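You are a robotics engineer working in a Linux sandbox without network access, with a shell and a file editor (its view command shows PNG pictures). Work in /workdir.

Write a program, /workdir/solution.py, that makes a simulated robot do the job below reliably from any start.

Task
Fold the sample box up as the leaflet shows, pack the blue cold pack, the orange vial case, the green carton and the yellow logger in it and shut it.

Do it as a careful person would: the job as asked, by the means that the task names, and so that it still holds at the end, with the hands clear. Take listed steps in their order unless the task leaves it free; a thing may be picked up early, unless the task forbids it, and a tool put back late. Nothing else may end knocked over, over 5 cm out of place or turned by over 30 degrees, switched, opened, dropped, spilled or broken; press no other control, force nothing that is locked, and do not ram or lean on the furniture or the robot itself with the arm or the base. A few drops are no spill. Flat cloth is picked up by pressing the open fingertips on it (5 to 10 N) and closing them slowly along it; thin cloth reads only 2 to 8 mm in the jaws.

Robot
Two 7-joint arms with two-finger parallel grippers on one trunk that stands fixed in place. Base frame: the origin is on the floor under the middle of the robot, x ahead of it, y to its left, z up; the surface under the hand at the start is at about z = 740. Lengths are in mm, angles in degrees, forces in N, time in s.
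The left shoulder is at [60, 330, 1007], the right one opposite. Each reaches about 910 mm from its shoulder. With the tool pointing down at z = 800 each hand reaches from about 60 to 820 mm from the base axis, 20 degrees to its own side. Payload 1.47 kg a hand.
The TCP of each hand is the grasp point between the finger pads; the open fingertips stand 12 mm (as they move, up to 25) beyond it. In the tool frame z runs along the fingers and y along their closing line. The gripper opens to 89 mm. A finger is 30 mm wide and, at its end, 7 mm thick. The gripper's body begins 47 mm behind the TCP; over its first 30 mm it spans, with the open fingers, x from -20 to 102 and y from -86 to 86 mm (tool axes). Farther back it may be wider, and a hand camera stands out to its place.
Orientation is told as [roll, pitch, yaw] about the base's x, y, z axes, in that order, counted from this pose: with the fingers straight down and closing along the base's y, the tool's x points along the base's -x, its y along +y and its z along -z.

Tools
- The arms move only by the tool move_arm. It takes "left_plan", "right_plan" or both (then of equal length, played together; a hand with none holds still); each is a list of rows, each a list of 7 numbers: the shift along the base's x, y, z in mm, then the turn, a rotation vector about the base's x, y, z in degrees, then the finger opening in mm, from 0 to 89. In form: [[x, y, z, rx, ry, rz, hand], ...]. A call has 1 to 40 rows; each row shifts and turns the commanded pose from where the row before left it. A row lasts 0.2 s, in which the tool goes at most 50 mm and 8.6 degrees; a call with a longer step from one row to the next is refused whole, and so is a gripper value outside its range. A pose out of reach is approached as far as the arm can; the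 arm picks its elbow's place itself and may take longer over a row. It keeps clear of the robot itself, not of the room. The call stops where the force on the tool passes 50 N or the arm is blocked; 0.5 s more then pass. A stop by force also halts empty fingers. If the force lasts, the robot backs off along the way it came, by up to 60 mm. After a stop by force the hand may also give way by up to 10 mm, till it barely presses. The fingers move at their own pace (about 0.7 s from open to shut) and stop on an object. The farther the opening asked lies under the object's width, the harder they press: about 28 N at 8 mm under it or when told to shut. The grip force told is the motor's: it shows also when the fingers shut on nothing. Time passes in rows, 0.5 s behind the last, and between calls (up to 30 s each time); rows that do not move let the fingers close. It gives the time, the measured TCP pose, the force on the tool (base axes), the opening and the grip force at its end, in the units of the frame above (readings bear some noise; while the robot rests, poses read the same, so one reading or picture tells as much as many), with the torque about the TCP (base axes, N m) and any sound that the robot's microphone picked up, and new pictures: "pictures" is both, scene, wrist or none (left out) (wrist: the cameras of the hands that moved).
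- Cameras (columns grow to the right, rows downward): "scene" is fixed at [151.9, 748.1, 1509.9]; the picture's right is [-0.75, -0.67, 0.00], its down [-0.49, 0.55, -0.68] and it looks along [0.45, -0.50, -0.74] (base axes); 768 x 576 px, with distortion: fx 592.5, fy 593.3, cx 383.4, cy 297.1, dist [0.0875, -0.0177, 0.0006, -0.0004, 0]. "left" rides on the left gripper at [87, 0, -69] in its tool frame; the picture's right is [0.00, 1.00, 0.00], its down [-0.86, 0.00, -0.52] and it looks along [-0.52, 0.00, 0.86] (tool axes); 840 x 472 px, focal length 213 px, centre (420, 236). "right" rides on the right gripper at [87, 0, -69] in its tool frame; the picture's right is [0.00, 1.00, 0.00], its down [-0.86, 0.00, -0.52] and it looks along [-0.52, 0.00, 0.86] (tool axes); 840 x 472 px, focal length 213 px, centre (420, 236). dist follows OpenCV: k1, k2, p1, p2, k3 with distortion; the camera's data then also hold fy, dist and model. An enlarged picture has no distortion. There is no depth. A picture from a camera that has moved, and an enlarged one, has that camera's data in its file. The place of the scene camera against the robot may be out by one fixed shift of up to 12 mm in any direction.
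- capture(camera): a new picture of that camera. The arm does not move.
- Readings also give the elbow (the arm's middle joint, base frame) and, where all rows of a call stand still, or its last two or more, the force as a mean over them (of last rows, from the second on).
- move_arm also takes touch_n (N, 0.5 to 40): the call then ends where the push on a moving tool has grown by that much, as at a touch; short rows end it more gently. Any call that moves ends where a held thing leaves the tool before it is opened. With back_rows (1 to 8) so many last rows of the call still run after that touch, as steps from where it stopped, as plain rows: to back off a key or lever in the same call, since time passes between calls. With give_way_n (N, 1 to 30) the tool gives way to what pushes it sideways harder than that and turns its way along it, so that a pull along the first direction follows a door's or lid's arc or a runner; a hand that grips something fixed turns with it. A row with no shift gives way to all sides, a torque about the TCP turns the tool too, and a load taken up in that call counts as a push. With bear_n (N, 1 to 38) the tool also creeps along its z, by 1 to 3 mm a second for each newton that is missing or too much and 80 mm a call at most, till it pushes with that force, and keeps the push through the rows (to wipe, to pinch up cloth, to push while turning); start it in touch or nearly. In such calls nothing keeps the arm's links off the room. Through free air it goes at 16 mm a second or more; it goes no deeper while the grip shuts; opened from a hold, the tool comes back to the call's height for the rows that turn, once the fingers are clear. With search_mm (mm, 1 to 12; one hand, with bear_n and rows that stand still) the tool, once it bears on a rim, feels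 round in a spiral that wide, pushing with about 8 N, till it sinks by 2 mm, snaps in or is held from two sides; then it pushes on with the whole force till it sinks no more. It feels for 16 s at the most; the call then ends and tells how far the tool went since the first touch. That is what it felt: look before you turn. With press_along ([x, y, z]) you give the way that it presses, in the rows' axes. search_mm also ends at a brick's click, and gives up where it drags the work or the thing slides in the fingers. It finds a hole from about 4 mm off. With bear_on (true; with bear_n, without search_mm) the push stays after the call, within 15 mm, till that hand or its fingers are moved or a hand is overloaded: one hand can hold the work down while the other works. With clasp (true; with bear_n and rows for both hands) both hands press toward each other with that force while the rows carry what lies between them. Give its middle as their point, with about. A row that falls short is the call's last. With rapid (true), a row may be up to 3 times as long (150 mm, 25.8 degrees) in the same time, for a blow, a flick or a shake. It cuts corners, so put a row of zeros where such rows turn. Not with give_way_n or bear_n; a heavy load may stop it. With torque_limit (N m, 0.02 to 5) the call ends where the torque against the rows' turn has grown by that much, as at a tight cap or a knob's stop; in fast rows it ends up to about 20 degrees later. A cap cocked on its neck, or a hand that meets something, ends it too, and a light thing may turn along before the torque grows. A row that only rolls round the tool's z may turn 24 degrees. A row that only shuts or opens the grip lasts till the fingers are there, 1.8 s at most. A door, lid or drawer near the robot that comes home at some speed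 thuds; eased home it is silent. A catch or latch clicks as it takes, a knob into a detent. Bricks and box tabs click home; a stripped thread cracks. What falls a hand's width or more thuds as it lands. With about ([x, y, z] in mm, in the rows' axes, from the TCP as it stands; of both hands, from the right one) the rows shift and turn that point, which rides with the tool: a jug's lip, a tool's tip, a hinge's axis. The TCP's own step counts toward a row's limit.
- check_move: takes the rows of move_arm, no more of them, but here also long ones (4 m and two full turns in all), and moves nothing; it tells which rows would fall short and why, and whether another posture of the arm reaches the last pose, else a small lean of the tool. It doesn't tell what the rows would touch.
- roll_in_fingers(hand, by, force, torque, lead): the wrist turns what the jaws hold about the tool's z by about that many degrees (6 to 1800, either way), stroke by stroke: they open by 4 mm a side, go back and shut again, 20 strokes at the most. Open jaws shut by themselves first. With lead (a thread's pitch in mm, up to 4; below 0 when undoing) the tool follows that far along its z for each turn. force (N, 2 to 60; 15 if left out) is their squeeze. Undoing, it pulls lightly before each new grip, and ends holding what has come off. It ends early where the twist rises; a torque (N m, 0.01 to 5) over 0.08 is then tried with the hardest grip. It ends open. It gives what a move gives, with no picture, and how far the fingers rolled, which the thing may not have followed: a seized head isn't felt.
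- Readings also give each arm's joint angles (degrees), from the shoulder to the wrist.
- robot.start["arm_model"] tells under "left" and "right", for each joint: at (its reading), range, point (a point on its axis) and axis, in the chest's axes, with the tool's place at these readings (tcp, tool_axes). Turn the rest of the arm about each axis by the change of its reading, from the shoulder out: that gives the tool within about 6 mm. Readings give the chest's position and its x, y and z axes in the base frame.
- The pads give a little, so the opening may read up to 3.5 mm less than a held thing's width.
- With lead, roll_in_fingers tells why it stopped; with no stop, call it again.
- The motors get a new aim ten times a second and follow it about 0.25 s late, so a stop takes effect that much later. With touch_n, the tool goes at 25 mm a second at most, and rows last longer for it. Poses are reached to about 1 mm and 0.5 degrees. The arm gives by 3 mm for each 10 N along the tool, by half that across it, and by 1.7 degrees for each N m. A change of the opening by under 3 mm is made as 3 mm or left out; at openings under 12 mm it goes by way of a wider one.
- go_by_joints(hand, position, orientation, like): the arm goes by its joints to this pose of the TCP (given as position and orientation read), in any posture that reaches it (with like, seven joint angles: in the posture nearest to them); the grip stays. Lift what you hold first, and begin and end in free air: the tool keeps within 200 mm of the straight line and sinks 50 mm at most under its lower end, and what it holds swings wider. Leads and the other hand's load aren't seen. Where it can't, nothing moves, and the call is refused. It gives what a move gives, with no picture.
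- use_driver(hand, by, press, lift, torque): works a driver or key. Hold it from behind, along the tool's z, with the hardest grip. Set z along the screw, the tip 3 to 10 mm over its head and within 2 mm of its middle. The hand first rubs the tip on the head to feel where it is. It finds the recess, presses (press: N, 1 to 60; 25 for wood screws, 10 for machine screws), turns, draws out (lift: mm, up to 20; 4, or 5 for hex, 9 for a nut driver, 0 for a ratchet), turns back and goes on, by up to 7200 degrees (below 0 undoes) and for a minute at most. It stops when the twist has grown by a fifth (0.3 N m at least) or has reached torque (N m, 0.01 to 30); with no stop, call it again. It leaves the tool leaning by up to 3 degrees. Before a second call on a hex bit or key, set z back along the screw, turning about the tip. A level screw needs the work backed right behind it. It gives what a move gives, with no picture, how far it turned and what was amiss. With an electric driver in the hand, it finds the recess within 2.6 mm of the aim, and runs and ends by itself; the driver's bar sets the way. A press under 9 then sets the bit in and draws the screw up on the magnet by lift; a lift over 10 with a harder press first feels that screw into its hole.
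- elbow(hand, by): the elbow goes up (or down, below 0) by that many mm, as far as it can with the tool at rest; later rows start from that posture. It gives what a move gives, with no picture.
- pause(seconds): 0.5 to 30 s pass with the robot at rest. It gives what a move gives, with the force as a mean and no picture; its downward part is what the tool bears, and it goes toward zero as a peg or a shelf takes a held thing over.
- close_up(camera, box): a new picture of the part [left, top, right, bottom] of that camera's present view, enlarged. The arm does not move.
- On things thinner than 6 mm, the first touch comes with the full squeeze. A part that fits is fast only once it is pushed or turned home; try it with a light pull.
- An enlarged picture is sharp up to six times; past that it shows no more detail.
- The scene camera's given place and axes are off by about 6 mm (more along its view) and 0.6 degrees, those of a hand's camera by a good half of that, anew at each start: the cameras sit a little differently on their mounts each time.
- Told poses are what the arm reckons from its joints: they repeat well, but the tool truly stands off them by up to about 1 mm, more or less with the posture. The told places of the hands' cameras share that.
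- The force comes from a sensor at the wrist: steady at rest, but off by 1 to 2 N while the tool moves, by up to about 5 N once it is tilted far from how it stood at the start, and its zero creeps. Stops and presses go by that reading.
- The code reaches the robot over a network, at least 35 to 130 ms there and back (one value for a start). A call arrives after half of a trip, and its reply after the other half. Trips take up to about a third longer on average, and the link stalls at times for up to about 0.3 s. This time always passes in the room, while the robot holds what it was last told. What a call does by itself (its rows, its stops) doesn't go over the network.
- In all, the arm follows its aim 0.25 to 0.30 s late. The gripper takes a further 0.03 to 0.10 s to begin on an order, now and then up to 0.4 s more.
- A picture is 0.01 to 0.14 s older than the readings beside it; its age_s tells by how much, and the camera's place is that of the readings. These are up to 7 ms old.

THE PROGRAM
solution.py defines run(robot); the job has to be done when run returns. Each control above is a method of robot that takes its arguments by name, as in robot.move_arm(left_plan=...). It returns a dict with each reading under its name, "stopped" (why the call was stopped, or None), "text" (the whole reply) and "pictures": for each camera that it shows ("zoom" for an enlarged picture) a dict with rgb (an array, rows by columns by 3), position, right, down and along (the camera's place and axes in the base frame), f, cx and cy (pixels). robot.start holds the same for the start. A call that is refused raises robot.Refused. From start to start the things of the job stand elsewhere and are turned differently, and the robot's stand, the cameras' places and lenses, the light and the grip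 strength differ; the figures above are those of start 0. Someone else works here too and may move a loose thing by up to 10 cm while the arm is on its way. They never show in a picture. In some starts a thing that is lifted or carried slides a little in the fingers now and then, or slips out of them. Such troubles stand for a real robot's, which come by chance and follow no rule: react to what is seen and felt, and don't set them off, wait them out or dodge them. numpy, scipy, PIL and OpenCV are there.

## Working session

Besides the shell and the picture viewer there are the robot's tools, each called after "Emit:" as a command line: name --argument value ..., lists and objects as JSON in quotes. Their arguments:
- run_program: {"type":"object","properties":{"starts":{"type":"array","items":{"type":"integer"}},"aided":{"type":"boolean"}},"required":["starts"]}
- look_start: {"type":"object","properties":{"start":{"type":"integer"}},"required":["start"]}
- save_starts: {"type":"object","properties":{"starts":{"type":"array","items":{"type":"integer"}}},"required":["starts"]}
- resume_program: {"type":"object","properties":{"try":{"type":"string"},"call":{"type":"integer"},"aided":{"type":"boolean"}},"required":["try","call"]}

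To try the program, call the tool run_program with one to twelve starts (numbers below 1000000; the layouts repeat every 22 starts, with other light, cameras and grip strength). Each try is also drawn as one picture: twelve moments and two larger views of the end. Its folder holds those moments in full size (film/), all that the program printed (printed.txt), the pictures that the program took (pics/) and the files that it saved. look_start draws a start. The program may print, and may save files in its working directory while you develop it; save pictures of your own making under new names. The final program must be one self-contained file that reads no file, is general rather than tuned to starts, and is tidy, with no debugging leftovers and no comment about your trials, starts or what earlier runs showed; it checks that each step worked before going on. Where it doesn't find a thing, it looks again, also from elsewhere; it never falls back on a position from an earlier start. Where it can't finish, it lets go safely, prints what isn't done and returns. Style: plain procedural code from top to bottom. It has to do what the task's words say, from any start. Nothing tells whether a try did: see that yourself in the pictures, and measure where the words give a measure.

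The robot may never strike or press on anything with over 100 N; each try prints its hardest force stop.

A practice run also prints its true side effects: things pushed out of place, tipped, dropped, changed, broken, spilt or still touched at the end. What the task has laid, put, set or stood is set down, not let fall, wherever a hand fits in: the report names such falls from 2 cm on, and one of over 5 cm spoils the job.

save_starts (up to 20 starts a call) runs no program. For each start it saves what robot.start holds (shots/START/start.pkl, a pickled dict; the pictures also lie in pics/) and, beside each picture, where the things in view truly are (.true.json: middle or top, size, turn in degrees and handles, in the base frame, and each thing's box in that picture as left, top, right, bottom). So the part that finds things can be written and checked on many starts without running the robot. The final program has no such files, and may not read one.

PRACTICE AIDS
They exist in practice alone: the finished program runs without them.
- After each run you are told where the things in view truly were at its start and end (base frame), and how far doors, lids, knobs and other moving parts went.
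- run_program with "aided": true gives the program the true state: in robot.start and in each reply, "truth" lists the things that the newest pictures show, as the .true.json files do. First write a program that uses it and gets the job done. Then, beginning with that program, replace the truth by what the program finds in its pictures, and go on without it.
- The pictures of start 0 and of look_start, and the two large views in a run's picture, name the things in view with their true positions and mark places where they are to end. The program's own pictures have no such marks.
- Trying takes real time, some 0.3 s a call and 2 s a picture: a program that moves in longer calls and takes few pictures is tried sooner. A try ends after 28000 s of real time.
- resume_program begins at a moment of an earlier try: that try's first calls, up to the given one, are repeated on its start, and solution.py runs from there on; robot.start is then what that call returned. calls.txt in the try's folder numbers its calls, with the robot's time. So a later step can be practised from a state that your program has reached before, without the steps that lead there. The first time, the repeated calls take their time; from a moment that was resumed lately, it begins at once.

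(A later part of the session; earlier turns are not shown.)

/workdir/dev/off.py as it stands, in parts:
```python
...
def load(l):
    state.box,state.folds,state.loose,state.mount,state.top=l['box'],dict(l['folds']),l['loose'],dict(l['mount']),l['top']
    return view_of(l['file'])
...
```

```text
truly, at the start (base frame, mm): sample box middle [533.0, 197.0, 741.0], turned 3.0 degrees; blue cold pack middle [535.0, -140.0, 750.0], turned 177.0 degrees; sample box inside top [533.0, 199.0, 743.0], turned 3.0 degrees; orange vial case middle [677.0, -252.0, 751.0], turned -3.0 degrees; green carton middle [734.0, -71.0, 751.0], turned 94.0 degrees; yellow logger middle [482.0, -61.0, 749.0], turned -122.0 degrees; sample box left side middle [405.0, 190.0, 741.0], turned to 0.0 degrees (shut 90.0, open 0.0); sample box inner wall middle [542.0, 30.0, 741.0], turned to -0.0 degrees (shut 90.0, open 0.0); sample box left front ear middle [411.0, 83.0, 741.0], turned to -0.0 degrees (shut 90.0, open 0.0); sample box wall top middle [541.0, 59.0, 741.0], turned to -0.0 degrees (shut 90.0, open 0.0); sample box front wall middle [539.0, 89.0, 741.0], turned to -0.0 degrees (shut 90.0, open 0.0); sample box left back ear middle [399.0, 297.0, 741.0], turned to 0.0 degrees (shut 90.0, open 0.0); sample box back wall middle [527.0, 305.0, 741.0], turned to -0.0 degrees (shut 90.0, open 0.0); sample box right side middle [661.0, 204.0, 741.0], turned to 0.0 degrees (shut 90.0, open 0.0); sample box left lid wing middle [404.0, 405.0, 741.0], turned to 0.0 degrees (shut 90.0, open 0.0); sample box right front ear middle [667.0, 97.0, 741.0], turned to -0.0 degrees (shut 90.0, open 0.0)
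truly, at the end (base frame, mm): sample box middle [522.0, 102.0, 741.0], turned 1.0 degrees; sample box inside top [522.0, 104.0, 743.0], turned 1.0 degrees; orange vial case middle [563.0, 76.0, 754.0], turned 1.0 degrees; green carton middle [480.0, 72.0, 754.0], turned 1.0 degrees; sample box wall top middle [523.0, 24.0, 794.0], turned to 92.1 degrees (shut 90.0, open 0.0); sample box front wall middle [523.0, 20.0, 768.0], turned to 89.5 degrees (shut 90.0, open 0.0); sample box inner wall middle [523.0, 28.0, 768.0], turned to 87.1 degrees (shut 90.0, open 0.0); sample box lid flap middle [523.0, 32.0, 770.0], turned to 86.7 degrees (shut 90.0, open 0.0); sample box right front ear middle [595.0, 25.0, 768.0], turned to 89.6 degrees (shut 90.0, open 0.0); sample box lid middle [522.0, 109.0, 793.0], turned to 93.0 degrees (shut 90.0, open 0.0); sample box left lid wing middle [428.0, 105.0, 773.0], turned to 99.3 degrees (shut 90.0, open 0.0); sample box left side middle [421.0, 101.0, 768.0], turned to 90.2 degrees (shut 90.0, open 0.0); sample box right lid wing middle [617.0, 108.0, 773.0], turned to 95.9 degrees (shut 90.0, open 0.0); sample box right side middle [623.0, 104.0, 768.0], turned to 90.1 degrees (shut 90.0, open 0.0); sample box left back ear middle [449.0, 180.0, 768.0], turned to 89.5 degrees (shut 90.0, open 0.0); sample box back wall middle [521.0, 185.0, 768.0], turned to 87.7 degrees (shut 90.0, open 0.0)
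truly, parts that move: sample box left side turns from 90 (shut) to 0 (open) degrees: 0 at the start, 0 to 156.2 on the way, 90.2 at the end; sample box inner wall turns from 90 (shut) to 0 (open) degrees: -0 at the start, -0 to 109.4 on the way, 87.1 at the end; sample box left front ear turns from 90 (shut) to 0 (open) degrees: -0 at the start, -63.2 to 158.7 on the way, 89.6 at the end; sample box wall top turns from 90 (shut) to 0 (open) degrees: -0 at the start, -0 to 98.3 on the way, 92.1 at the end; sample box front wall turns from 90 (shut) to 0 (open) degrees: -0 at the start, -0 to 90.6 on the way, 89.5 at the end; sample box left back ear turns from 90 (shut) to 0 (open) degrees: 0 at the start, -63.2 to 158.3 on the way, 89.5 at the end; sample box back wall turns from 90 (shut) to 0 (open) degrees: -0 at the start, -0.1 to 90.5 on the way, 87.7 at the end; sample box right side turns from 90 (shut) to 0 (open) degrees: 0 at the start, 0 to 155.7 on the way, 90.1 at the end
The box is folded, packed and shut.

start 252: the program ran to its end; ended at 733 s after 360 calls; force stops 0; side effects: none; picture: runs/104_start252/film.png
truly, at the start (base frame, mm): sample box middle [598.0, 76.0, 741.0], turned -5.0 degrees; blue cold pack middle [768.0, -186.0, 750.0], turned 35.0 degrees; sample box inside top [598.0, 77.0, 743.0], turned -5.0 degrees; orange vial case middle [507.0, -241.0, 751.0], turned 26.0 degrees; green carton middle [631.0, -201.0, 751.0], turned 147.0 degrees; yellow logger middle [538.0, -358.0, 749.0], turned -131.0 degrees; sample box left side middle [471.0, 86.0, 741.0], turned to 0.0 degrees (shut 90.0, open 0.0); sample box left back ear middle [479.0, 193.0, 741.0], turned to 0.0 degrees (shut 90.0, open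 0.0); sample box left front ear middle [462.0, -21.0, 741.0], turned to -0.0 degrees (shut 90.0, open 0.0); sample box back wall middle [607.0, 183.0, 741.0], turned to -0.0 degrees (shut 90.0, open 0.0); sample box front wall middle [589.0, -32.0, 741.0], turned to -0.0 degrees (shut 90.0, open 0.0); sample box wall top middle [587.0, -62.0, 741.0], turned to -0.0 degrees (shut 90.0, open 0.0); sample box inner wall middle [585.0, -91.0, 741.0], turned to -0.0 degrees (shut 90.0, open 0.0); sample box left lid wing middle [499.0, 299.0, 741.0], turned to 0.0 degrees (shut 90.0, open 0.0); sample box lid middle [615.0, 286.0, 741.0], turned to 0.0 degrees (shut 90.0, open 0.0); sample box right side middle [726.0, 65.0, 741.0], turned to 0.0 degrees (shut 90.0, open 0.0)
truly, at the end (base frame, mm): sample box middle [524.0, 101.0, 741.0], turned 0.0 degrees; blue cold pack middle [484.0, 133.0, 753.0], turned 0.0 degrees; sample box inside top [524.0, 103.0, 743.0], turned 0.0 degrees; green carton middle [481.0, 72.0, 754.0], turned 180.0 degrees; yellow logger middle [569.0, 138.0, 752.0], turned -90.0 degrees; sample box wall top middle [524.0, 23.0, 794.0], turned to 92.9 degrees (shut 90.0, open 0.0); sample box front wall middle [524.0, 20.0, 768.0], turned to 89.5 degrees (shut 90.0, open 0.0); sample box inner wall middle [524.0, 27.0, 768.0], turned to 86.4 degrees (shut 90.0, open 0.0); sample box lid flap middle [524.0, 31.0, 770.0], turned to 86.5 degrees (shut 90.0, open 0.0); sample box right front ear middle [596.0, 23.0, 768.0], turned to 89.6 degrees (shut 90.0, open 0.0); sample box lid middle [524.0, 108.0, 793.0], turned to 93.2 degrees (shut 90.0, open 0.0); sample box left lid wing middle [430.0, 105.0, 773.0], turned to 99.0 degrees (shut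 90.0, open 0.0); sample box left side middle [423.0, 101.0, 768.0], turned to 90.3 degrees (shut 90.0, open 0.0); sample box right lid wing middle [619.0, 106.0, 773.0], turned to 94.7 degrees (shut 90.0, open 0.0); sample box right side middle [625.0, 102.0, 768.0], turned to 90.2 degrees (shut 90.0, open 0.0); sample box left back ear middle [452.0, 180.0, 768.0], turned to 89.5 degrees (shut 90.0, open 0.0)
truly, parts that move: sample box left side turns from 90 (shut) to 0 (open) degrees: 0 at the start, 0 to 156.6 on the way, 90.3 at the end; sample box left back ear turns from 90 (shut) to 0 (open) degrees: 0 at the start, -64.6 to 157.4 on the way, 89.5 at the end; sample box left front ear turns from 90 (shut) to 0 (open) degrees: -0 at the start, -64.6 to 159.8 on the way, 89.6 at the end; sample box back wall turns from 90 (shut) to 0 (open) degrees: -0 at the start, -0.4 to 90.5 on the way, 87.7 at the end; sample box front wall turns from 90 (shut) to 0 (open) degrees: -0 at the start, -0.2 to 90.6 on the way, 89.5 at the end; sample box wall top turns from 90 (shut) to 0 (open) degrees: -0 at the start, -0 to 98 on the way, 92.9 at the end; sample box inner wall turns from 90 (shut) to 0 (open) degrees: -0 at the start, -0 to 109.5 on the way, 86.4 at the end; sample box left lid wing turns from 90 (shut) to 0 (open) degrees: 0 at the start, 0 to 166.4 on the way, 99 at the end
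The box is folded, packed and shut.
```

```bash
cd /workdir && cat tmp/ev.py; echo ------; python3 tmp/ev.py 104; echo ------; ls runs/104_start251 runs/104_start251/film; ls runs/104_start251/pics | grep png | tail -30; cat runs/104_start251/printed.txt; wc -l runs/104_start*/calls.txt; tail -5 runs/104_start251/calls.txt | cut -c1-250
```

```text
import glob,cv2,numpy as np,json,re,sys
ds=sorted(glob.glob(f'/workdir/runs/{sys.argv[1]}_*'),key=lambda d:int(d.split('start')[-1]))
out=[]
for d in ds:
    calls=[l.split() for l in open(d+'/calls.txt')]
    caps=[(int(c[0]),float(c[1])) for c in calls if c[3]=='capture']
    q=[f for f in sorted(glob.glob(d+'/pics/*.png'),key=lambda f:int(f.split('/')[-1].split('_')[0])) if not f.split('/')[-1].startswith('000')]
    assert len(q)==len(caps),(len(q),len(caps))
    H=[json.load(open(f[:-3]+'json'))['position'][2]-740 if 'right' in f else 0 for f in q]
    for i in range(6,len(q)):
        if 275<H[i]<288:
            k=i-1 if not 217<H[i-1]<224 or i<12 else i-2
            print(d.split('_')[-1],'search at call',caps[i][0],'t',caps[i][1],'calls since look',caps[k+1][0]-caps[k][0], 'h',round(H[k]))
            for f in (q[k],q[i+1]):
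                im=cv2.resize(cv2.imread(f)[0:400,120:720],None,fx=.6,fy=.6); cv2.putText(im,d.split('_')[-1]+' '+f.split('/')[-1],(4,16),0,.5,(255,255,255),1); out.append(im)
while len(out)%4: out.append(out[0]*0)
cv2.imwrite('/workdir/tmp/a.png',np.vstack([np.hstack(out[i:i+4]) for i in range(0,len(out),4)]))
------
start243 search at call 247 t 503.7 calls since look 8 h 173
start249 search at call 306 t 606.3 calls since look 7 h 175
start251 search at call 26 t 56.1 calls since look 8 h 184
------
runs/104_start251:
calls.txt
film
film.png
pics
printed.txt
solution.py

runs/104_start251/film:
00_0s.png
01_37s.png
02_67s.png
03_105s.png
04_131s.png
05_190s.png
06_253s.png
07_362s.png
08_448s.png
09_629s.png
10_737s.png
11_850s.png
300_left.png
310_left.png
319_left.png
333_left.png
336_right.png
340_left.png
354_right.png
356_right.png
358_right.png
367_right.png
374_right.png
376_right.png
378_right.png
386_right.png
394_right.png
396_right.png
398_right.png
406_right.png
413_right.png
415_right.png
418_right.png
426_right.png
433_right.png
435_right.png
437_right.png
439_right.png
441_right.png
449_right.png
452_right.png
464_right.png
The box is folded, packed and shut.
  378 runs/104_start242/calls.txt
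  355 runs/104_start243/calls.txt
  353 runs/104_start244/calls.txt
  341 runs/104_start245/calls.txt
  359 runs/104_start246/calls.txt
  350 runs/104_start247/calls.txt
  357 runs/104_start249/calls.txt
  350 runs/104_start250/calls.txt
  414 runs/104_start251/calls.txt
  360 runs/104_start252/calls.txt
 3617 total
410 832.8 s move_arm
411 843.5 s pause
412 847.4 s move_arm
413 847.5 s capture
414 849.7 s move_arm
```

```bash
cd /workdir && cat tmp/m.py | head -40; echo -----; ls -lt tmp | head -12; grep -n "^def " solution.py | sed -n 1,140p
```

```text
exec(open('/workdir/dev/off.py').read())
ims=[]
for r,c in (('053_start25',105),('053_start25',233),('053_start26',360),('053_start30',89)):
    l=looks(rundir(r))[c]; v=load(l); im=cv2.imread(v.file)
    rgb=cv2.GaussianBlur(im[...,::-1].astype(np.float32),(0,0),.7)+3; rgb*=130/np.median(rgb[425:465,300:540],axis=(0,1))
    tab=np.median(rgb[v.table],axis=0); print(tab)
    white=v.lit&(abs(v.red)<.08)&(abs(v.blue)<.1)&(rgb[...,1]>1.15*tab[1]); white[390:]=0
    o=im.copy(); o[white]=(255,0,255); o[v.lit&(v.tan>.26)]=(0,0,255)
    ims.append(np.hstack([im,o])[:400])
cv2.imwrite('/workdir/tmp/a.png',cv2.resize(np.vstack(ims),None,fx=.7,fy=.7,interpolation=cv2.INTER_AREA))
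-----
total 15180
-rw-r--r-- 1 agent agent  711788 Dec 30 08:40 a.png
-rw-r--r-- 1 agent agent 1609150 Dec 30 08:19 shut.png
-rw-r--r-- 1 agent agent 1853875 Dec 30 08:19 packed.png
-rw-r--r-- 1 agent agent    1311 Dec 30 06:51 reach2.py
-rw-r--r-- 1 agent agent    1975 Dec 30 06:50 reach.py
-rw-r--r-- 1 agent agent    1160 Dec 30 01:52 ev.py
-rw-r--r-- 1 agent agent    1321 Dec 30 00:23 lint.py
-rw-r--r-- 1 agent agent   13955 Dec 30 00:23 tidy.py
-rw-r--r-- 1 agent agent    1341 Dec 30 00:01 sv.txt
-rw-r--r-- 1 agent agent     774 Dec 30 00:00 sv.py
-rw-r--r-- 1 agent agent     659 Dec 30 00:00 c.py
51:def turn(x, y, z):
55:def unit(angle):
59:def heading(vector):
63:def wrap(angle, period=360):
67:def axes(pose):
71:def tip_length(opening):
75:def tip_pose(point, yaw, opening, lean=(0, 0), finger=None):
84:def box_axes():
88:def box_point(u, v, z):
92:def in_box(points):
97:def stands_at(place):
101:def box_pose(point, yaw, opening, lean=(0, 0), finger=None):
108:def shifted(pose, x=0.0, y=0.0, z=0.0):
112:def opened(pose, opening):
116:def at_least(pose, height):
120:def carried_along(pose, was, now):
127:def stretch(hand, pose):
134:def within_reach(hand, pose):
147:def note(reply):
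153:def measured(hand):
164:def force(hand):
168:def move(hand, *poses, step=45.0, loaded=False, still=0, **options):
203:def touch(hand, way, newtons=2.0, step=1.5):
208:def grip(hand, opening, loaded=False):
212:def glide(hand, *poses, **options):
218:def rise(hand, height):
222:def travel(hand, pose, height=110.0):
229:def park(hand):
234:def unfold_arm(hand, pose):
244:def wait(seconds):
250:def blank_panels():
275:def thing(name, size, place, squeeze, *colours):
297:def panel_frames(box, folds):
309:def placed(frame, points):
318:def take_view(hand):
342:def camera(view):
348:def project(view, points):
354:def on_plane(view, pixels, height=0.0):
361:def sample(image, pixels):
366:def outlines(mask):
370:def from_above(view, image, cell):
376:def card_shadow(view, box, folds, cell):
390:def rough_fit(view, starts, scanned=(), swing=40):
419:def outline_matches(view, box, folds, reach):
452:def fine_fit(views, box, folds, calibrated=()):
482:def misfit(view, box, folds):
501:def box_agrees(view, box, folds, gaps):
505:def see_box(hand, scanned=()):
519:def look_at_box(hand, *scanned):
531:def approach(hand, pose, *scanned, height=110.0):
541:def frame_of(at):
546:def middle_of(at):
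550:def corners(item, at, inset=0.0):
555:def floor_at(spot):
560:def lying_flat(item, spot, angle):
564:def is_flat(item):
568:def patches(view, item, colour):
581:def fit_block(item, seen, starts, free):
598:def best_fit(fits, most):
602:def sight(view, item):
608:def views_from(hand, stands):
620:def study(item, spot):
637:def find_thing(item):
647:def map_table(views):
659:def survey():
689:def tray_stands():
693:def clearance(item, pose):
706:def plain_grasp(item):
722:def other_grasps(item):
740:def choose_grasp(item):
752:def locate(item):
765:def holds(item):
776:def take(item, pose, width):
789:def carry(item, *goals):
803:def set_down(item, pose, above=LOW):
818:def area_map(points):
824:def footprint(item, margin):
828:def swept(places, margin, names=tuple(PANELS)):
836:def free_spot(item, taken):
851:def levelled(item, pose, spot):
860:def lay_aside(item, taken):
875:def put_aside(item, taken):
890:def slide_in_fingers(item):
899:def bring_in(item):
917:def look_at_tray():
922:def lies_well(item):
928:def pack(item):
953:def holder(hand, u, v, lean=25, turned=0):
958:def hold(hand, pose):
970:def presses(hand):
974:def flap(name, crease, inward, length, yaw, spring=1.5, most=173, curl=0.04):
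984:def flap_pose(part, out, z, opening, tilt):
989:def flap_contact(part, angle):
999:def pry(hand, part):
1048:def push_up(hand, part, angle):
1066:def set_fold(hand, part, angle, seconds, least, stand):
1086:def side_wall(sign, facing=1):
1090:def carry_box(hand, *places):
1100:def work_places():
1109:def clear_the_way():
1116:def bring_to_work_place():
1138:def hold_blank(hand):
1148:def raise_side(sign):
1154:def sweep_ear(hand, sign, angle):
1177:def fold_ears(hand):
1194:def front_wall():
1198:def raise_front_wall():
1204:def roll_inner_wall(part):
1228:def press_tabs_home():
1247:def lock_inner_wall():
1258:def slide_tray():
1269:def hold_lid():
1275:def fold_wing(sign):
1284:def fold_flap():
1292:def lid_point(total, radius, off=0.0):
1298:def hold_side_wall():
1303:def let_go_side_wall():
1308:def lift_lid(lying):
1328:def raise_back_wall():
1336:def push_pose(total):
1344:def straddle_pose(total):
1352:def tuck_pose(v, z, lean):
1356:def swing_lid_over():
1368:def swing_sprung_lid_over():
1381:def tuck_lid_in():
1397:def lid_is_down():
1408:def shut_lid():
1424:def pack_things():
1431:def let_go():
1442:def find_box_again():
1453:def recover():
1481:def run(robot):
```

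```bash
cd /workdir && cat > tmp/final_montage.py <<'E'
import glob,cv2,numpy as np,json,sys
ds=sorted(glob.glob(f'/workdir/runs/{sys.argv[1]}_*'),key=lambda d:int(d.split('start')[-1]))
P=[];S=[]
def tag(im,t):
    cv2.putText(im,t,(4,16),0,.5,(255,255,255),1); return im
def count(f):
    im=cv2.imread(f); h=cv2.cvtColor(im,cv2.COLOR_BGR2HSV)[60:380,200:640].astype(int)
    s=h[...,1]>130
    return min((s&(h[...,0]>95)&(h[...,0]<120)).sum(),(s&(h[...,0]>55)&(h[...,0]<85)).sum(),(s&(h[...,0]>20)&(h[...,0]<32)).sum())
for d in ds:
    q=sorted(glob.glob(d+'/pics/*_right.png'),key=lambda f:int(f.split('/')[-1].split('_')[0]))
    late=q[-12:]
    good=[f for f in late if count(f)>150]
    pos=lambda f:np.array(json.load(open(f[:-3]+'json'))['position'])
    k=[i for i,f in enumerate(late) if f in good]
    print(d.split('_')[-1],[(f.split('/')[-1][:3],int(count(f)),pos(f).round().astype(int).tolist()) for f in late[-9:]])
    f=max(late[-8:],key=count)
    P.append(tag(cv2.resize(cv2.imread(f)[0:420,160:680],None,fx=.7,fy=.7),d.split('_')[-1]+' '+f.split('/')[-1]))
    S.append(tag(cv2.resize(cv2.imread(q[-1])[0:420,160:680],None,fx=.7,fy=.7),d.split('_')[-1]+' '+q[-1].split('/')[-1]))
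for name,out in (('packed',P),('shut',S)):
    while len(out)%4: out.append(out[0]*0)
    cv2.imwrite(f'/workdir/tmp/{name}104.png',np.vstack([np.hstack(out[i:i+4]) for i in range(0,len(out),4)]))
E
python3 tmp/final_montage.py 104 | cut -c1-420; sed -n 915,951p solution.py; sed -n 1395,1499p solution.py
```

```text
start242 [('388', 1272, [551, 21, 908]), ('395', 203, [654, 146, 917]), ('397', 824, [568, 142, 917]), ('399', 245, [649, 84, 918]), ('402', 963, [564, 81, 918]), ('404', 112, [424, -51, 863]), ('411', 0, [427, -166, 861]), ('414', 2, [427, -165, 861]), ('426', 0, [653, -36, 931])]
start243 [('363', 2447, [550, 191, 909]), ('371', 1146, [655, 138, 918]), ('373', 2148, [569, 137, 917]), ('375', 503, [653, 76, 918]), ('377', 1265, [566, 73, 918]), ('379', 476, [421, -52, 863]), ('386', 98, [418, -166, 861]), ('390', 135, [418, -165, 861]), ('402', 44, [645, -42, 930])]
start244 [('361', 1326, [550, 194, 909]), ('368', 805, [654, 144, 919]), ('371', 1732, [570, 137, 917]), ('373', 48, [652, 80, 916]), ('375', 1655, [566, 77, 917]), ('377', 52, [424, -50, 864]), ('384', 27, [425, -166, 860]), ('387', 0, [425, -166, 860]), ('400', 0, [650, -44, 931])]
start245 [('350', 741, [551, 21, 909]), ('357', 497, [653, 144, 918]), ('360', 917, [565, 139, 917]), ('362', 363, [653, 80, 917]), ('364', 731, [566, 78, 918]), ('366', 273, [424, -52, 863]), ('373', 1, [425, -169, 860]), ('376', 3, [425, -168, 860]), ('389', 0, [652, -41, 932])]
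start246 [('370', 2098, [549, 195, 908]), ('377', 896, [653, 143, 918]), ('379', 2126, [569, 138, 916]), ('381', 569, [650, 78, 917]), ('384', 2168, [566, 78, 918]), ('386', 321, [422, -50, 864]), ('393', 99, [420, -164, 860]), ('396', 19, [420, -163, 860]), ('409', 63, [648, -39, 931])]
start247 [('356', 1310, [552, 193, 909]), ('364', 447, [656, 142, 918]), ('366', 1616, [571, 137, 916]), ('368', 753, [655, 78, 918]), ('370', 2077, [568, 76, 918]), ('372', 143, [425, -51, 864]), ('379', 72, [423, -165, 861]), ('383', 15, [423, -165, 861]), ('396', 0, [651, -38, 932])]
start249 [('365', 2037, [547, 22, 908]), ('372', 885, [652, 143, 919]), ('374', 1875, [568, 137, 916]), ('376', 396, [649, 78, 917]), ('378', 1901, [562, 76, 918]), ('380', 281, [418, -48, 863]), ('388', 4, [418, -164, 860]), ('391', 4, [418, -163, 860]), ('403', 2, [645, -41, 931])]
start250 [('357', 3317, [550, 20, 909]), ('365', 1253, [654, 144, 919]), ('367', 2633, [570, 140, 916]), ('369', 1058, [654, 81, 918]), ('371', 1868, [566, 76, 918]), ('373', 822, [424, -51, 863]), ('381', 44, [424, -168, 860]), ('384', 42, [424, -167, 860]), ('396', 79, [650, -39, 931])]
start251 [('426', 2239, [550, 21, 909]), ('433', 266, [653, 144, 918]), ('435', 1266, [568, 139, 917]), ('437', 318, [652, 81, 916]), ('439', 1798, [566, 78, 918]), ('441', 59, [423, -51, 862]), ('449', 21, [424, -165, 861]), ('452', 8, [424, -165, 861]), ('464', 0, [652, -35, 931])]
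start252 [('369', 2645, [551, 21, 909]), ('376', 1050, [655, 143, 918]), ('378', 2180, [569, 140, 916]), ('381', 267, [653, 81, 917]), ('383', 1944, [566, 77, 918]), ('385', 372, [423, -50, 864]), ('392', 66, [424, -164, 861]), ('395', 19, [424, -163, 861]), ('408', 45, [651, -35, 930])]


def look_at_tray():
    travel("right", box_pose((0, -15, 140), -180, 89))
    look_at_box("right", *state.loose & {"back wall"})


def lies_well(item):
    """Flat in its place, and clear of where the lid's wings and flap come down."""
    inside = np.all(abs(in_box(corners(item, item.at)) - [0, 2]) < [88, 64])
    return is_flat(item) and inside and np.linalg.norm(in_box(item.at) - item.place) < 9


def pack(item):
    """Set the thing down in its place in the tray, anew if it slips or is seen to lie badly."""
    for _ in range(12):
        if not item.packed:
            look_at_tray()
        locate(item)
        if item.packed and lies_well(item):
            return
        item.packed = False
        pose, width, ready = choose_grasp(item)
        if not take(item, pose, width):
            continue
        if ready:
            item.packed = bring_in(item)
        else:
            lay_aside(item, swept([state.box, state.box], 30, ("base", "flap")))
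    raise Failed("the %s could not be packed" % item.name)


# ---------------------------------------------------------------- folding

ACROSS, ALONG = np.array([1.0, 0.0]), np.array([0.0, 1.0])
GIVE = 0.6  # mm that a fingertip yields sideways for each newton



def lid_is_down():
    """Look whether the lid lies shut, stands ajar or has sprung wide open."""
    for height in (110, 170, 230):
        travel("right", box_pose((40, -140, height), -180, 89))
        for angle, scanned in ((90.0, ["lid"]), (55.0, ["back wall", "lid"])):
            state.folds.update({"back wall": angle, "lid": angle})
            if see_box("right", scanned):
                return state.folds["back wall"] + state.folds["lid"] > 178
    raise Failed("the lid could not be made out")


def shut_lid():
    """Shut the lid, and see after a while that it has stayed down."""
    slide_tray()
    if state.folds["lid"] < 12:
        swing_lid_over()
    else:
        swing_sprung_lid_over()
    tuck_lid_in()
    wait(10)
    if not lid_is_down():
        raise Failed("the lid keeps springing open")
    park("right")


# ---------------------------------------------------------------- the job

def pack_things():
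    """Pack the things, then see that the later ones have not shifted the earlier."""
    slide_tray()
    for item in THINGS + THINGS[:-1]:
        pack(item)


def let_go():
    """Set down what is still held and take both hands clear."""
    if state.carried is not None:
        touch("right", (0, 0, TABLE - measured("right")[2]), 4, step=5)
        state.carried.at = None
        state.carried = None
    for hand in SIDE:
        grip(hand, min(89, state.now[hand + "_grip_width"] + 20))
        move(hand, at_least(measured(hand), 200))


def find_box_again():
    """Look for the box and its loose folds from over the blank, or from in front of the tray."""
    hand, offset, yaw = ("right", (40, -140), -180) if tray_stands() else ("left", (0, 60), 270)
    for height in (130, 190, 250):
        travel(hand, tip_pose(np.array([*state.box[:2] + offset, TABLE + height]), yaw, 89))
        if see_box(hand, sorted(state.loose)):
            park(hand)
            return
    raise Failed("the box was not found again")


def recover():
    """Let go after a mishap, and find the box and any lost thing anew."""
    let_go()
    for hand in SIDE:
        park(hand)
    if state.top is not None:
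        find_box_again()
        for item in THINGS:
            if item.at is None:
                find_thing(item)


STEPS = [("find the box and the things", survey),
         ("bring the box within reach", bring_to_work_place),
         ("raise the near side", partial(raise_side, -1)),
         ("raise the far side", partial(raise_side, 1)),
         ("fold the back ears in", partial(fold_ears, "left")),
         ("fold the front ears in", partial(fold_ears, "right")),
         ("raise the front wall", raise_front_wall),
         ("lock the inner wall", lock_inner_wall),
         ("fold the lid's near wing", partial(fold_wing, -1)),
         ("fold the lid's far wing", partial(fold_wing, 1)),
         ("fold the lid's flap", fold_flap),
         ("raise the back wall", raise_back_wall),
         ("pack the things", pack_things),
         ("shut the lid", shut_lid)]


def run(robot):
    state.robot = robot
    note(robot.start)
    for hand in SIDE:
        state.aim[hand] = measured(hand)
    for number, (_, step) in enumerate(STEPS):
        for attempt in range(4):
            try:
                if attempt:
                    recover()
                step()
                break
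            except (Failed, robot.Refused) as mishap:
                trouble = mishap
        else:
            let_go()
            print("Stopped: %s. Not done: %s." % (trouble, "; ".join(name for name, _ in STEPS[number:])))
            return
    print("The box is folded, packed and shut.")
```

View /workdir/tmp/a.png

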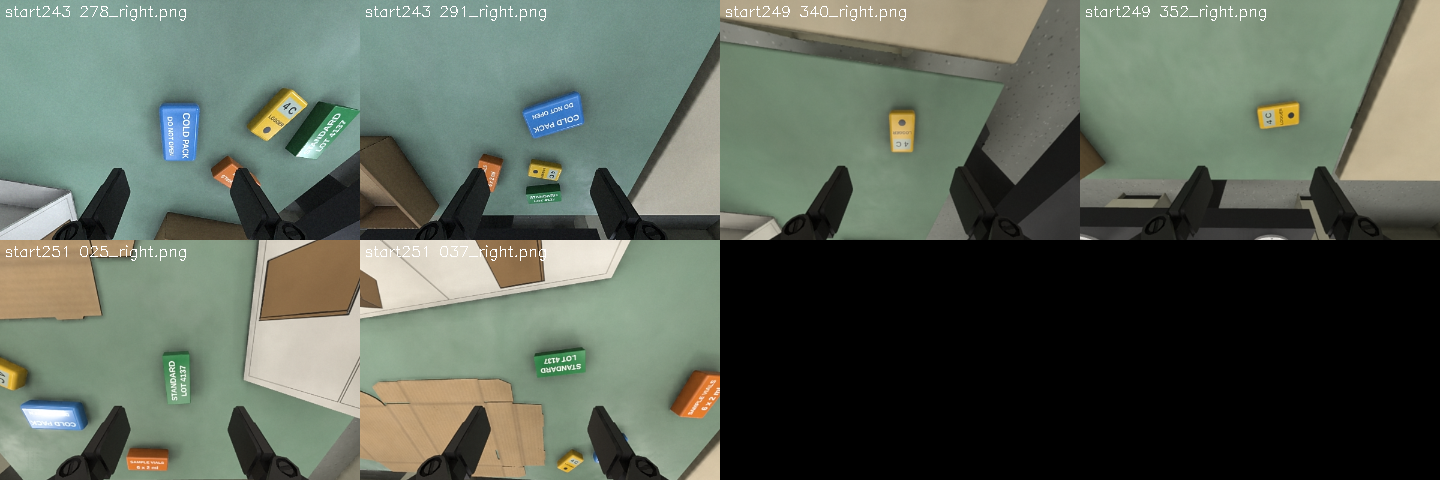

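View /workdir/runs/104_start251/film.png

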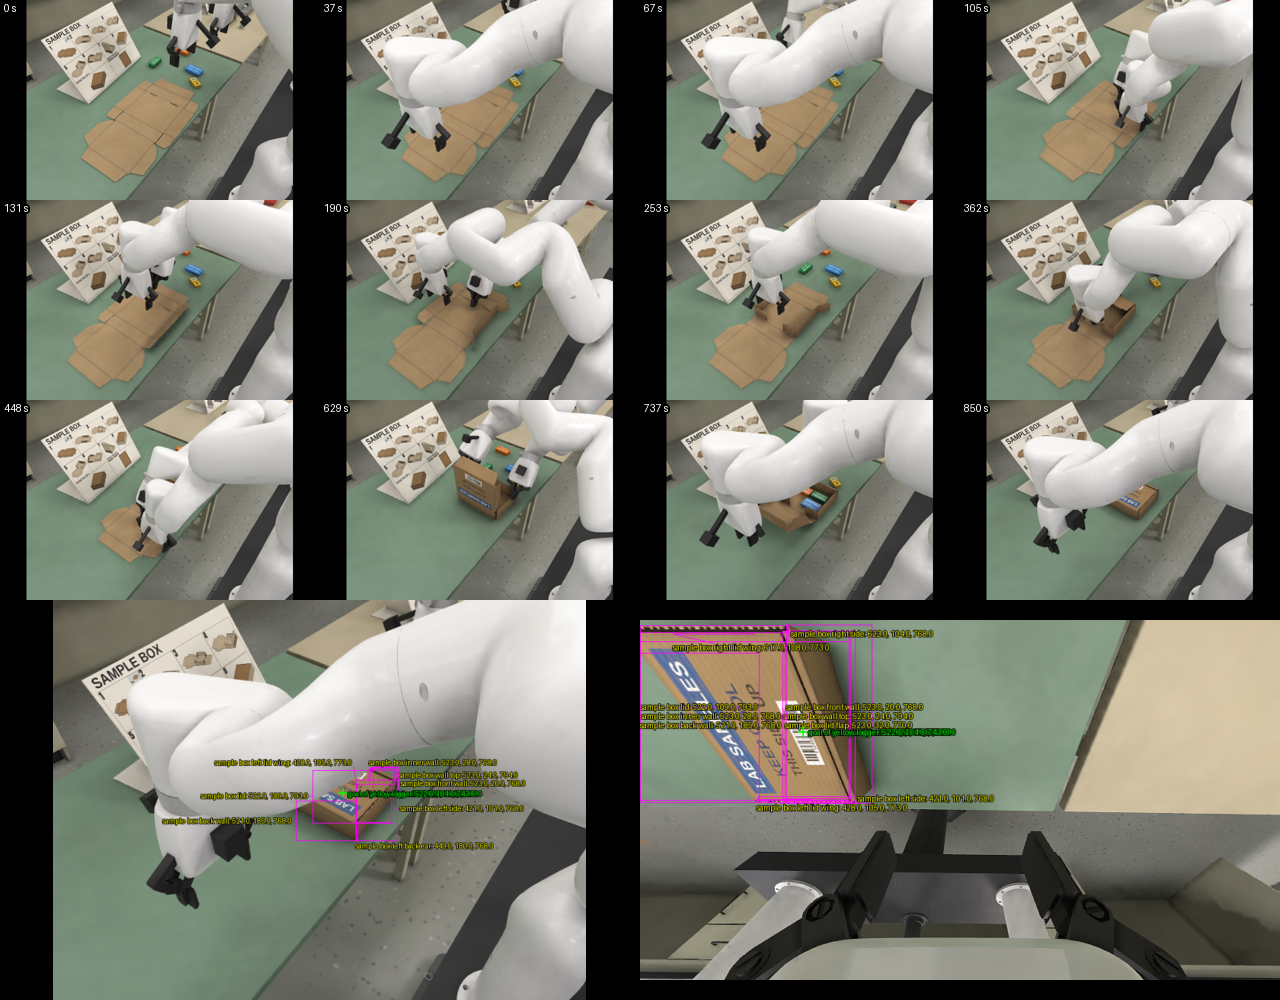

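View /workdir/tmp/packed104.png

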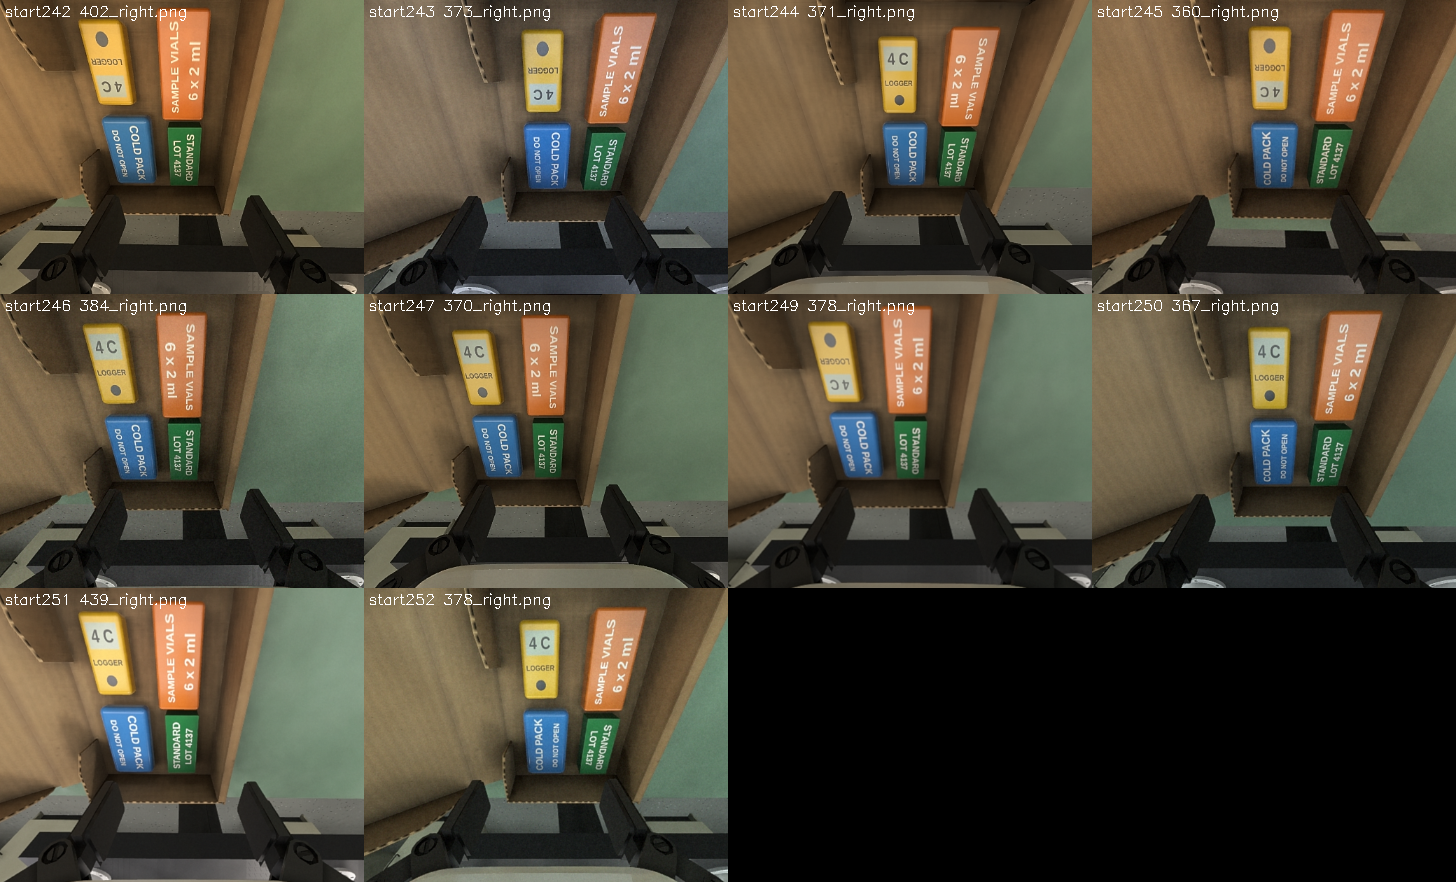

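View /workdir/tmp/shut104.png

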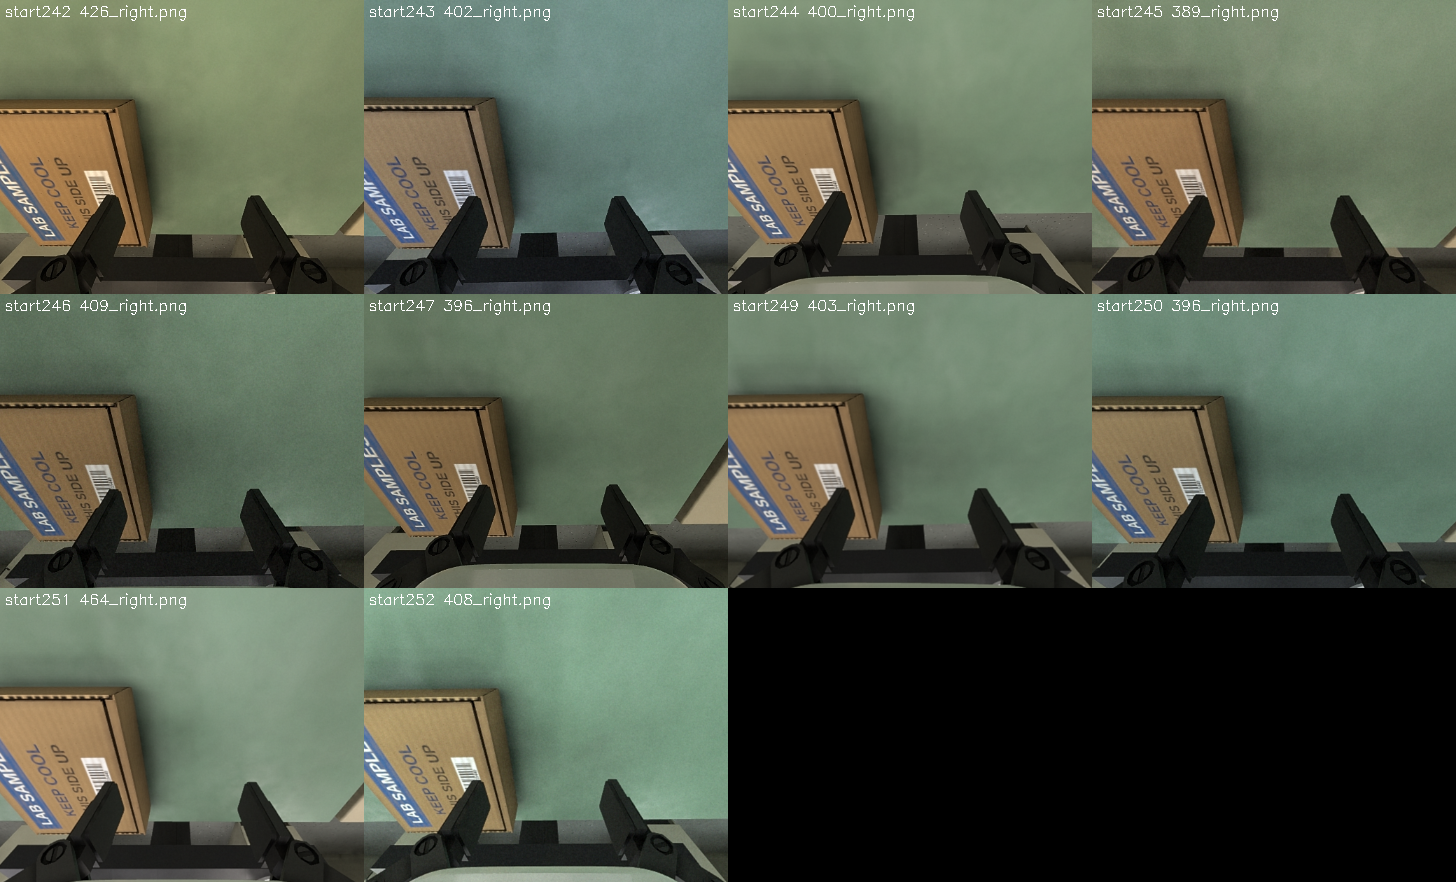

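```bash
cd /workdir && for s in 250 251; do echo == $s; python3 - <<E
import glob,json
d='/workdir/runs/104_start$s'
calls=[l.split() for l in open(d+'/calls.txt')]
caps=[(int(c[0]),float(c[1])) for c in calls if c[3]=='capture']
q=[f for f in sorted(glob.glob(d+'/pics/*.png'),key=lambda f:int(f.split('/')[-1].split('_')[0])) if not f.split('/')[-1].startswith('000')]
print(' | '.join('%s c%d t%d %s'%(f.split('/')[-1][:-4],c[0],c[1],[round(x) for x in json.load(open(f[:-3]+'json'))['position']]) for f,c in zip(q,caps)))
E
done; sed -n 997,1084p solution.py
```

```text
== 250
006_left c4 t16 [549, 114, 1000] | 008_left c6 t19 [647, 200, 962] | 011_left c8 t22 [540, 306, 1001] | 015_right c11 t29 [561, 67, 1022] | 017_right c13 t33 [706, -150, 1062] | 020_right c15 t36 [559, -237, 1061] | 024_right c18 t42 [544, 58, 897] | 030_left c23 t51 [320, 229, 914] | 052_left c40 t83 [524, 377, 951] | 055_right c42 t86 [542, 70, 896] | 068_left c52 t117 [541, 375, 930] | 070_left c54 t118 [662, 345, 915] | 088_left c68 t156 [543, 374, 931] | 090_left c70 t158 [536, 405, 941] | 099_left c77 t174 [536, 406, 941] | 107_left c84 t190 [537, 405, 941] | 111_left c87 t195 [540, 402, 920] | 117_right c92 t205 [544, 68, 942] | 125_right c99 t221 [544, 69, 942] | 133_right c106 t236 [548, 70, 942] | 135_right c108 t239 [637, 81, 914] | 147_right c118 t254 [636, 85, 915] | 162_right c131 t287 [637, 144, 961] | 190_right c157 t329 [628, 219, 968] | 197_right c163 t338 [612, 96, 961] | 199_right c165 t342 [526, 162, 896] | 204_left c170 t349 [418, 412, 914] | 215_left c180 t366 [417, 415, 914] | 231_left c194 t402 [529, 469, 932] | 233_left c196 t403 [640, 413, 913] | 248_left c210 t440 [533, 470, 930] | 251_left c212 t443 [615, 409, 914] | 264_left c224 t469 [614, 379, 931] | 267_right c227 t474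 [426, -44, 865] | 271_left c231 t481 [604, 464, 885] | 285_right c244 t510 [609, 91, 961] | 287_right c246 t511 [610, 93, 961] | 289_right c248 t513 [548, -33, 913] | 298_right c256 t526 [499, 193, 906] | 305_right c263 t538 [570, 137, 915] | 307_right c265 t540 [609, 93, 961] | 309_right c267 t543 [601, -296, 916] | 318_right c275 t554 [550, 21, 909] | 325_right c282 t565 [654, 81, 918] | 327_right c284 t567 [609, 92, 960] | 329_right c286 t570 [486, -225, 915] | 338_right c294 t583 [496, 194, 909] | 345_right c301 t594 [568, 76, 918] | 347_right c303 t595 [609, 92, 961] | 349_right c305 t597 [667, -129, 915] | 357_right c313 t610 [550, 20, 909] | 365_right c320 t621 [654, 144, 919] | 367_right c322 t622 [570, 140, 916] | 369_right c324 t624 [654, 81, 918] | 371_right c326 t626 [566, 76, 918] | 373_right c328 t630 [424, -51, 863] | 381_right c335 t646 [424, -168, 860] | 384_right c338 t650 [424, -167, 860] | 396_right c349 t700 [650, -39, 931]
== 251
007_left c4 t16 [552, 113, 1002] | 009_left c6 t19 [647, 200, 962] | 012_left c8 t23 [540, 307, 1000] | 016_right c11 t30 [560, 66, 1022] | 018_right c13 t34 [707, -150, 1061] | 021_right c15 t37 [560, -236, 1060] | 025_right c18 t45 [732, 5, 924] | 034_right c26 t56 [560, 65, 1020] | 037_right c28 t59 [790, 3, 949] | 039_right c30 t60 [754, -20, 941] | 041_right c32 t62 [795, -47, 944] | 056_right c43 t87 [539, 28, 897] | 062_left c48 t96 [409, 296, 913] | 084_left c65 t128 [525, 379, 951] | 086_right c67 t131 [546, 68, 895] | 100_left c77 t162 [545, 372, 931] | 102_left c79 t164 [665, 346, 914] | 109_left c85 t174 [665, 345, 912] | 126_left c99 t213 [545, 375, 932] | 128_left c101 t215 [537, 405, 940] | 136_left c108 t231 [538, 406, 940] | 144_left c115 t250 [537, 407, 941] | 148_left c118 t255 [539, 401, 919] | 153_right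 c123 t264 [545, 70, 941] | 162_right c131 t283 [548, 67, 940] | 170_right c138 t299 [552, 69, 942] | 172_right c140 t303 [640, 80, 914] | 183_right c150 t320 [640, 83, 915] | 199_right c164 t355 [641, 142, 961] | 230_right c192 t404 [630, 217, 969] | 236_right c198 t413 [612, 96, 961] | 238_right c200 t418 [524, 162, 897] | 244_left c205 t427 [419, 415, 914] | 254_left c215 t444 [420, 416, 913] | 270_left c229 t482 [531, 471, 931] | 272_left c231 t483 [642, 413, 913] | 287_left c245 t520 [533, 471, 932] | 289_left c247 t524 [616, 410, 913] | 300_left c257 t541 [617, 410, 914] | 310_left c267 t559 [617, 409, 914] | 319_left c275 t571 [616, 409, 912] | 333_left c288 t600 [616, 379, 932] | 336_right c291 t608 [424, -44, 863] | 340_left c295 t615 [605, 462, 886] | 354_right c308 t645 [610, 95, 960] | 356_right c310 t646 [610, 94, 961] | 358_right c312 t649 [622, -145, 914] | 367_right c320 t662 [500, 22, 907] | 374_right c327 t674 [569, 139, 918] | 376_right c329 t675 [610, 93, 962] | 378_right c331 t679 [764, -257, 914] | 386_right c339 t692 [550, 21, 908] | 394_right c346 t704 [652, 82, 920] | 396_right c348 t705 [610, 94, 961] | 398_right c350 t709 [644, 25, 915] | 406_right c358 t723 [497, 194, 910] | 413_right c365 t735 [570, 78, 916] | 415_right c367 t737 [609, 94, 962] | 418_right c369 t739 [556, -108, 914] | 426_right c377 t752 [550, 21, 909] | 433_right c384 t763 [653, 144, 918] | 435_right c386 t765 [568, 139, 917] | 437_right c388 t767 [652, 81, 916] | 439_right c390 t769 [566, 78, 918] | 441_right c392 t774 [423, -51, 862] | 449_right c399 t790 [424, -165, 861] | 452_right c402 t794 [424, -165, 861] | 464_right c413 t847 [652, -35, 931]


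def pry(hand, part):
    """Lift a flap that lies flat by the pad's friction on its edge, far enough for it to stay off the table.

    A finger that rides over the edge comes in lower the next time; one that slips off it pushes harder.
    """
    def push():
        felt = force(hand) - free
        return -felt @ inward - 0.35 * max(0.0, felt[2]) * (measured(hand)[2] < TABLE + 16)

    def press_on(by):
        move(hand, shifted(state.aim[hand], *(by * inward)), loaded=True, step=3, still=3)

    if state.folds[part.name] > 14:
        return
    slips, sink = 0, 0.0
    for attempt in range(12):
        squeeze, low = 13.5 + 0.5 * min(slips, 4), (0.5, 0.0, 1.1)[slips % 3] - sink
        approach(hand, flap_pose(part, part.length + 6, 6, 89, 3), *state.loose & {part.name}, height=105)
        if attempt and state.folds[part.name] > 14:
            return
        move(hand, still=2)
        inward, free, held_at = box_axes() @ [*part.inward, 0], force(hand), measured(OTHER[hand])[:2]
        way = [flap_pose(part, part.length + out, z, 89, 3) for out, z in ((6, low), (0, low), (-5, low - 1))]
        move(hand, *way, step=3, still=3)
        for _ in range(2):
            if push() < 2:
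                press_on(2.5)
        for _ in range(3):
            if 1.5 < push() < squeeze - 1.2:
                press_on(GIVE * (squeeze - push()))
        if push() < 3:
            sink = min(sink + 1.2, 3.0)
            continue
        angles = 44 * np.linspace(0, 1, 11) ** 1.5
        radii = part.length - GIVE * squeeze - part.curl * angles
        arc = [shifted(state.aim[hand], *((radii[0] - radius * cos) * inward + [0, 0, (radius + 3) * sin]))
               for radius, cos, sin in zip(radii, *unit(angles))]
        state.loose.add(part.name)
        move(hand, *arc, loaded=True, still=3)
        lifted = push() > 1.8
        move(hand, shifted(state.aim[hand], *(-40 * inward)), loaded=True, step=12)
        state.box = state.box + [*(measured(OTHER[hand])[:2] - held_at), 0]
        if lifted:
            state.folds[part.name] = 15.0
            return
        slips += 1
    raise Failed("the %s would not come off the table" % part.name)


def push_up(hand, part, angle):
    """Push a flap over to the angle, prying it off the table first if need be; returns the way back."""
    angles = np.linspace(10, angle, int(angle / 6))
    for _ in range(3):
        pry(hand, part)
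        way = [flap_pose(part, *flap_contact(part, a), 60 if a < 70 else 30, 5) for a in angles]
        outside = flap_pose(part, part.length + 8, 30, 60, 5)
        if np.linalg.norm(measured(hand)[:2] - outside[:2]) > 55 or measured(hand)[2] > TABLE + 100:
            travel(hand, outside, height=105)
        glide(hand, outside, still=2)
        free = force(hand)
        glide(hand, shifted(outside, z=-28.5), *way, still=2)
        if np.linalg.norm(force(hand) - free) >= part.spring:
            return [pose for pose, a in zip(way, angles) if a >= 0.5 * angle][::-2]
        state.folds[part.name] = 0.0
    raise Failed("the %s slips off the finger" % part.name)


def set_fold(hand, part, angle, seconds, least, stand):
    """Fold the flap to the angle and keep it there, so that its crease sets before it springs back.

    That is done again, further and longer, till the flap is seen from `stand` to rest at `least` degrees or more.
    """
    riders = [name for name, panel in PANELS.items() if panel.parent == part.name]
    for _ in range(4):
        back = push_up(hand, part, angle)
        wait(seconds)
        glide(hand, *back, shifted(back[-1], z=60), loaded=True)
        state.folds[part.name] = 0.57 * angle - 2
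        state.loose.update(riders)
        travel(hand, box_pose(stand, part.yaw, 89))
        look_at_box(hand, part.name, *riders)
        if state.folds[part.name] >= least:
            return
        angle, seconds = min(part.most, angle + 2 + 1.5 * (least - state.folds[part.name])), min(30, 1.5 * seconds)
    raise Failed("the %s keeps springing back" % part.name)
```

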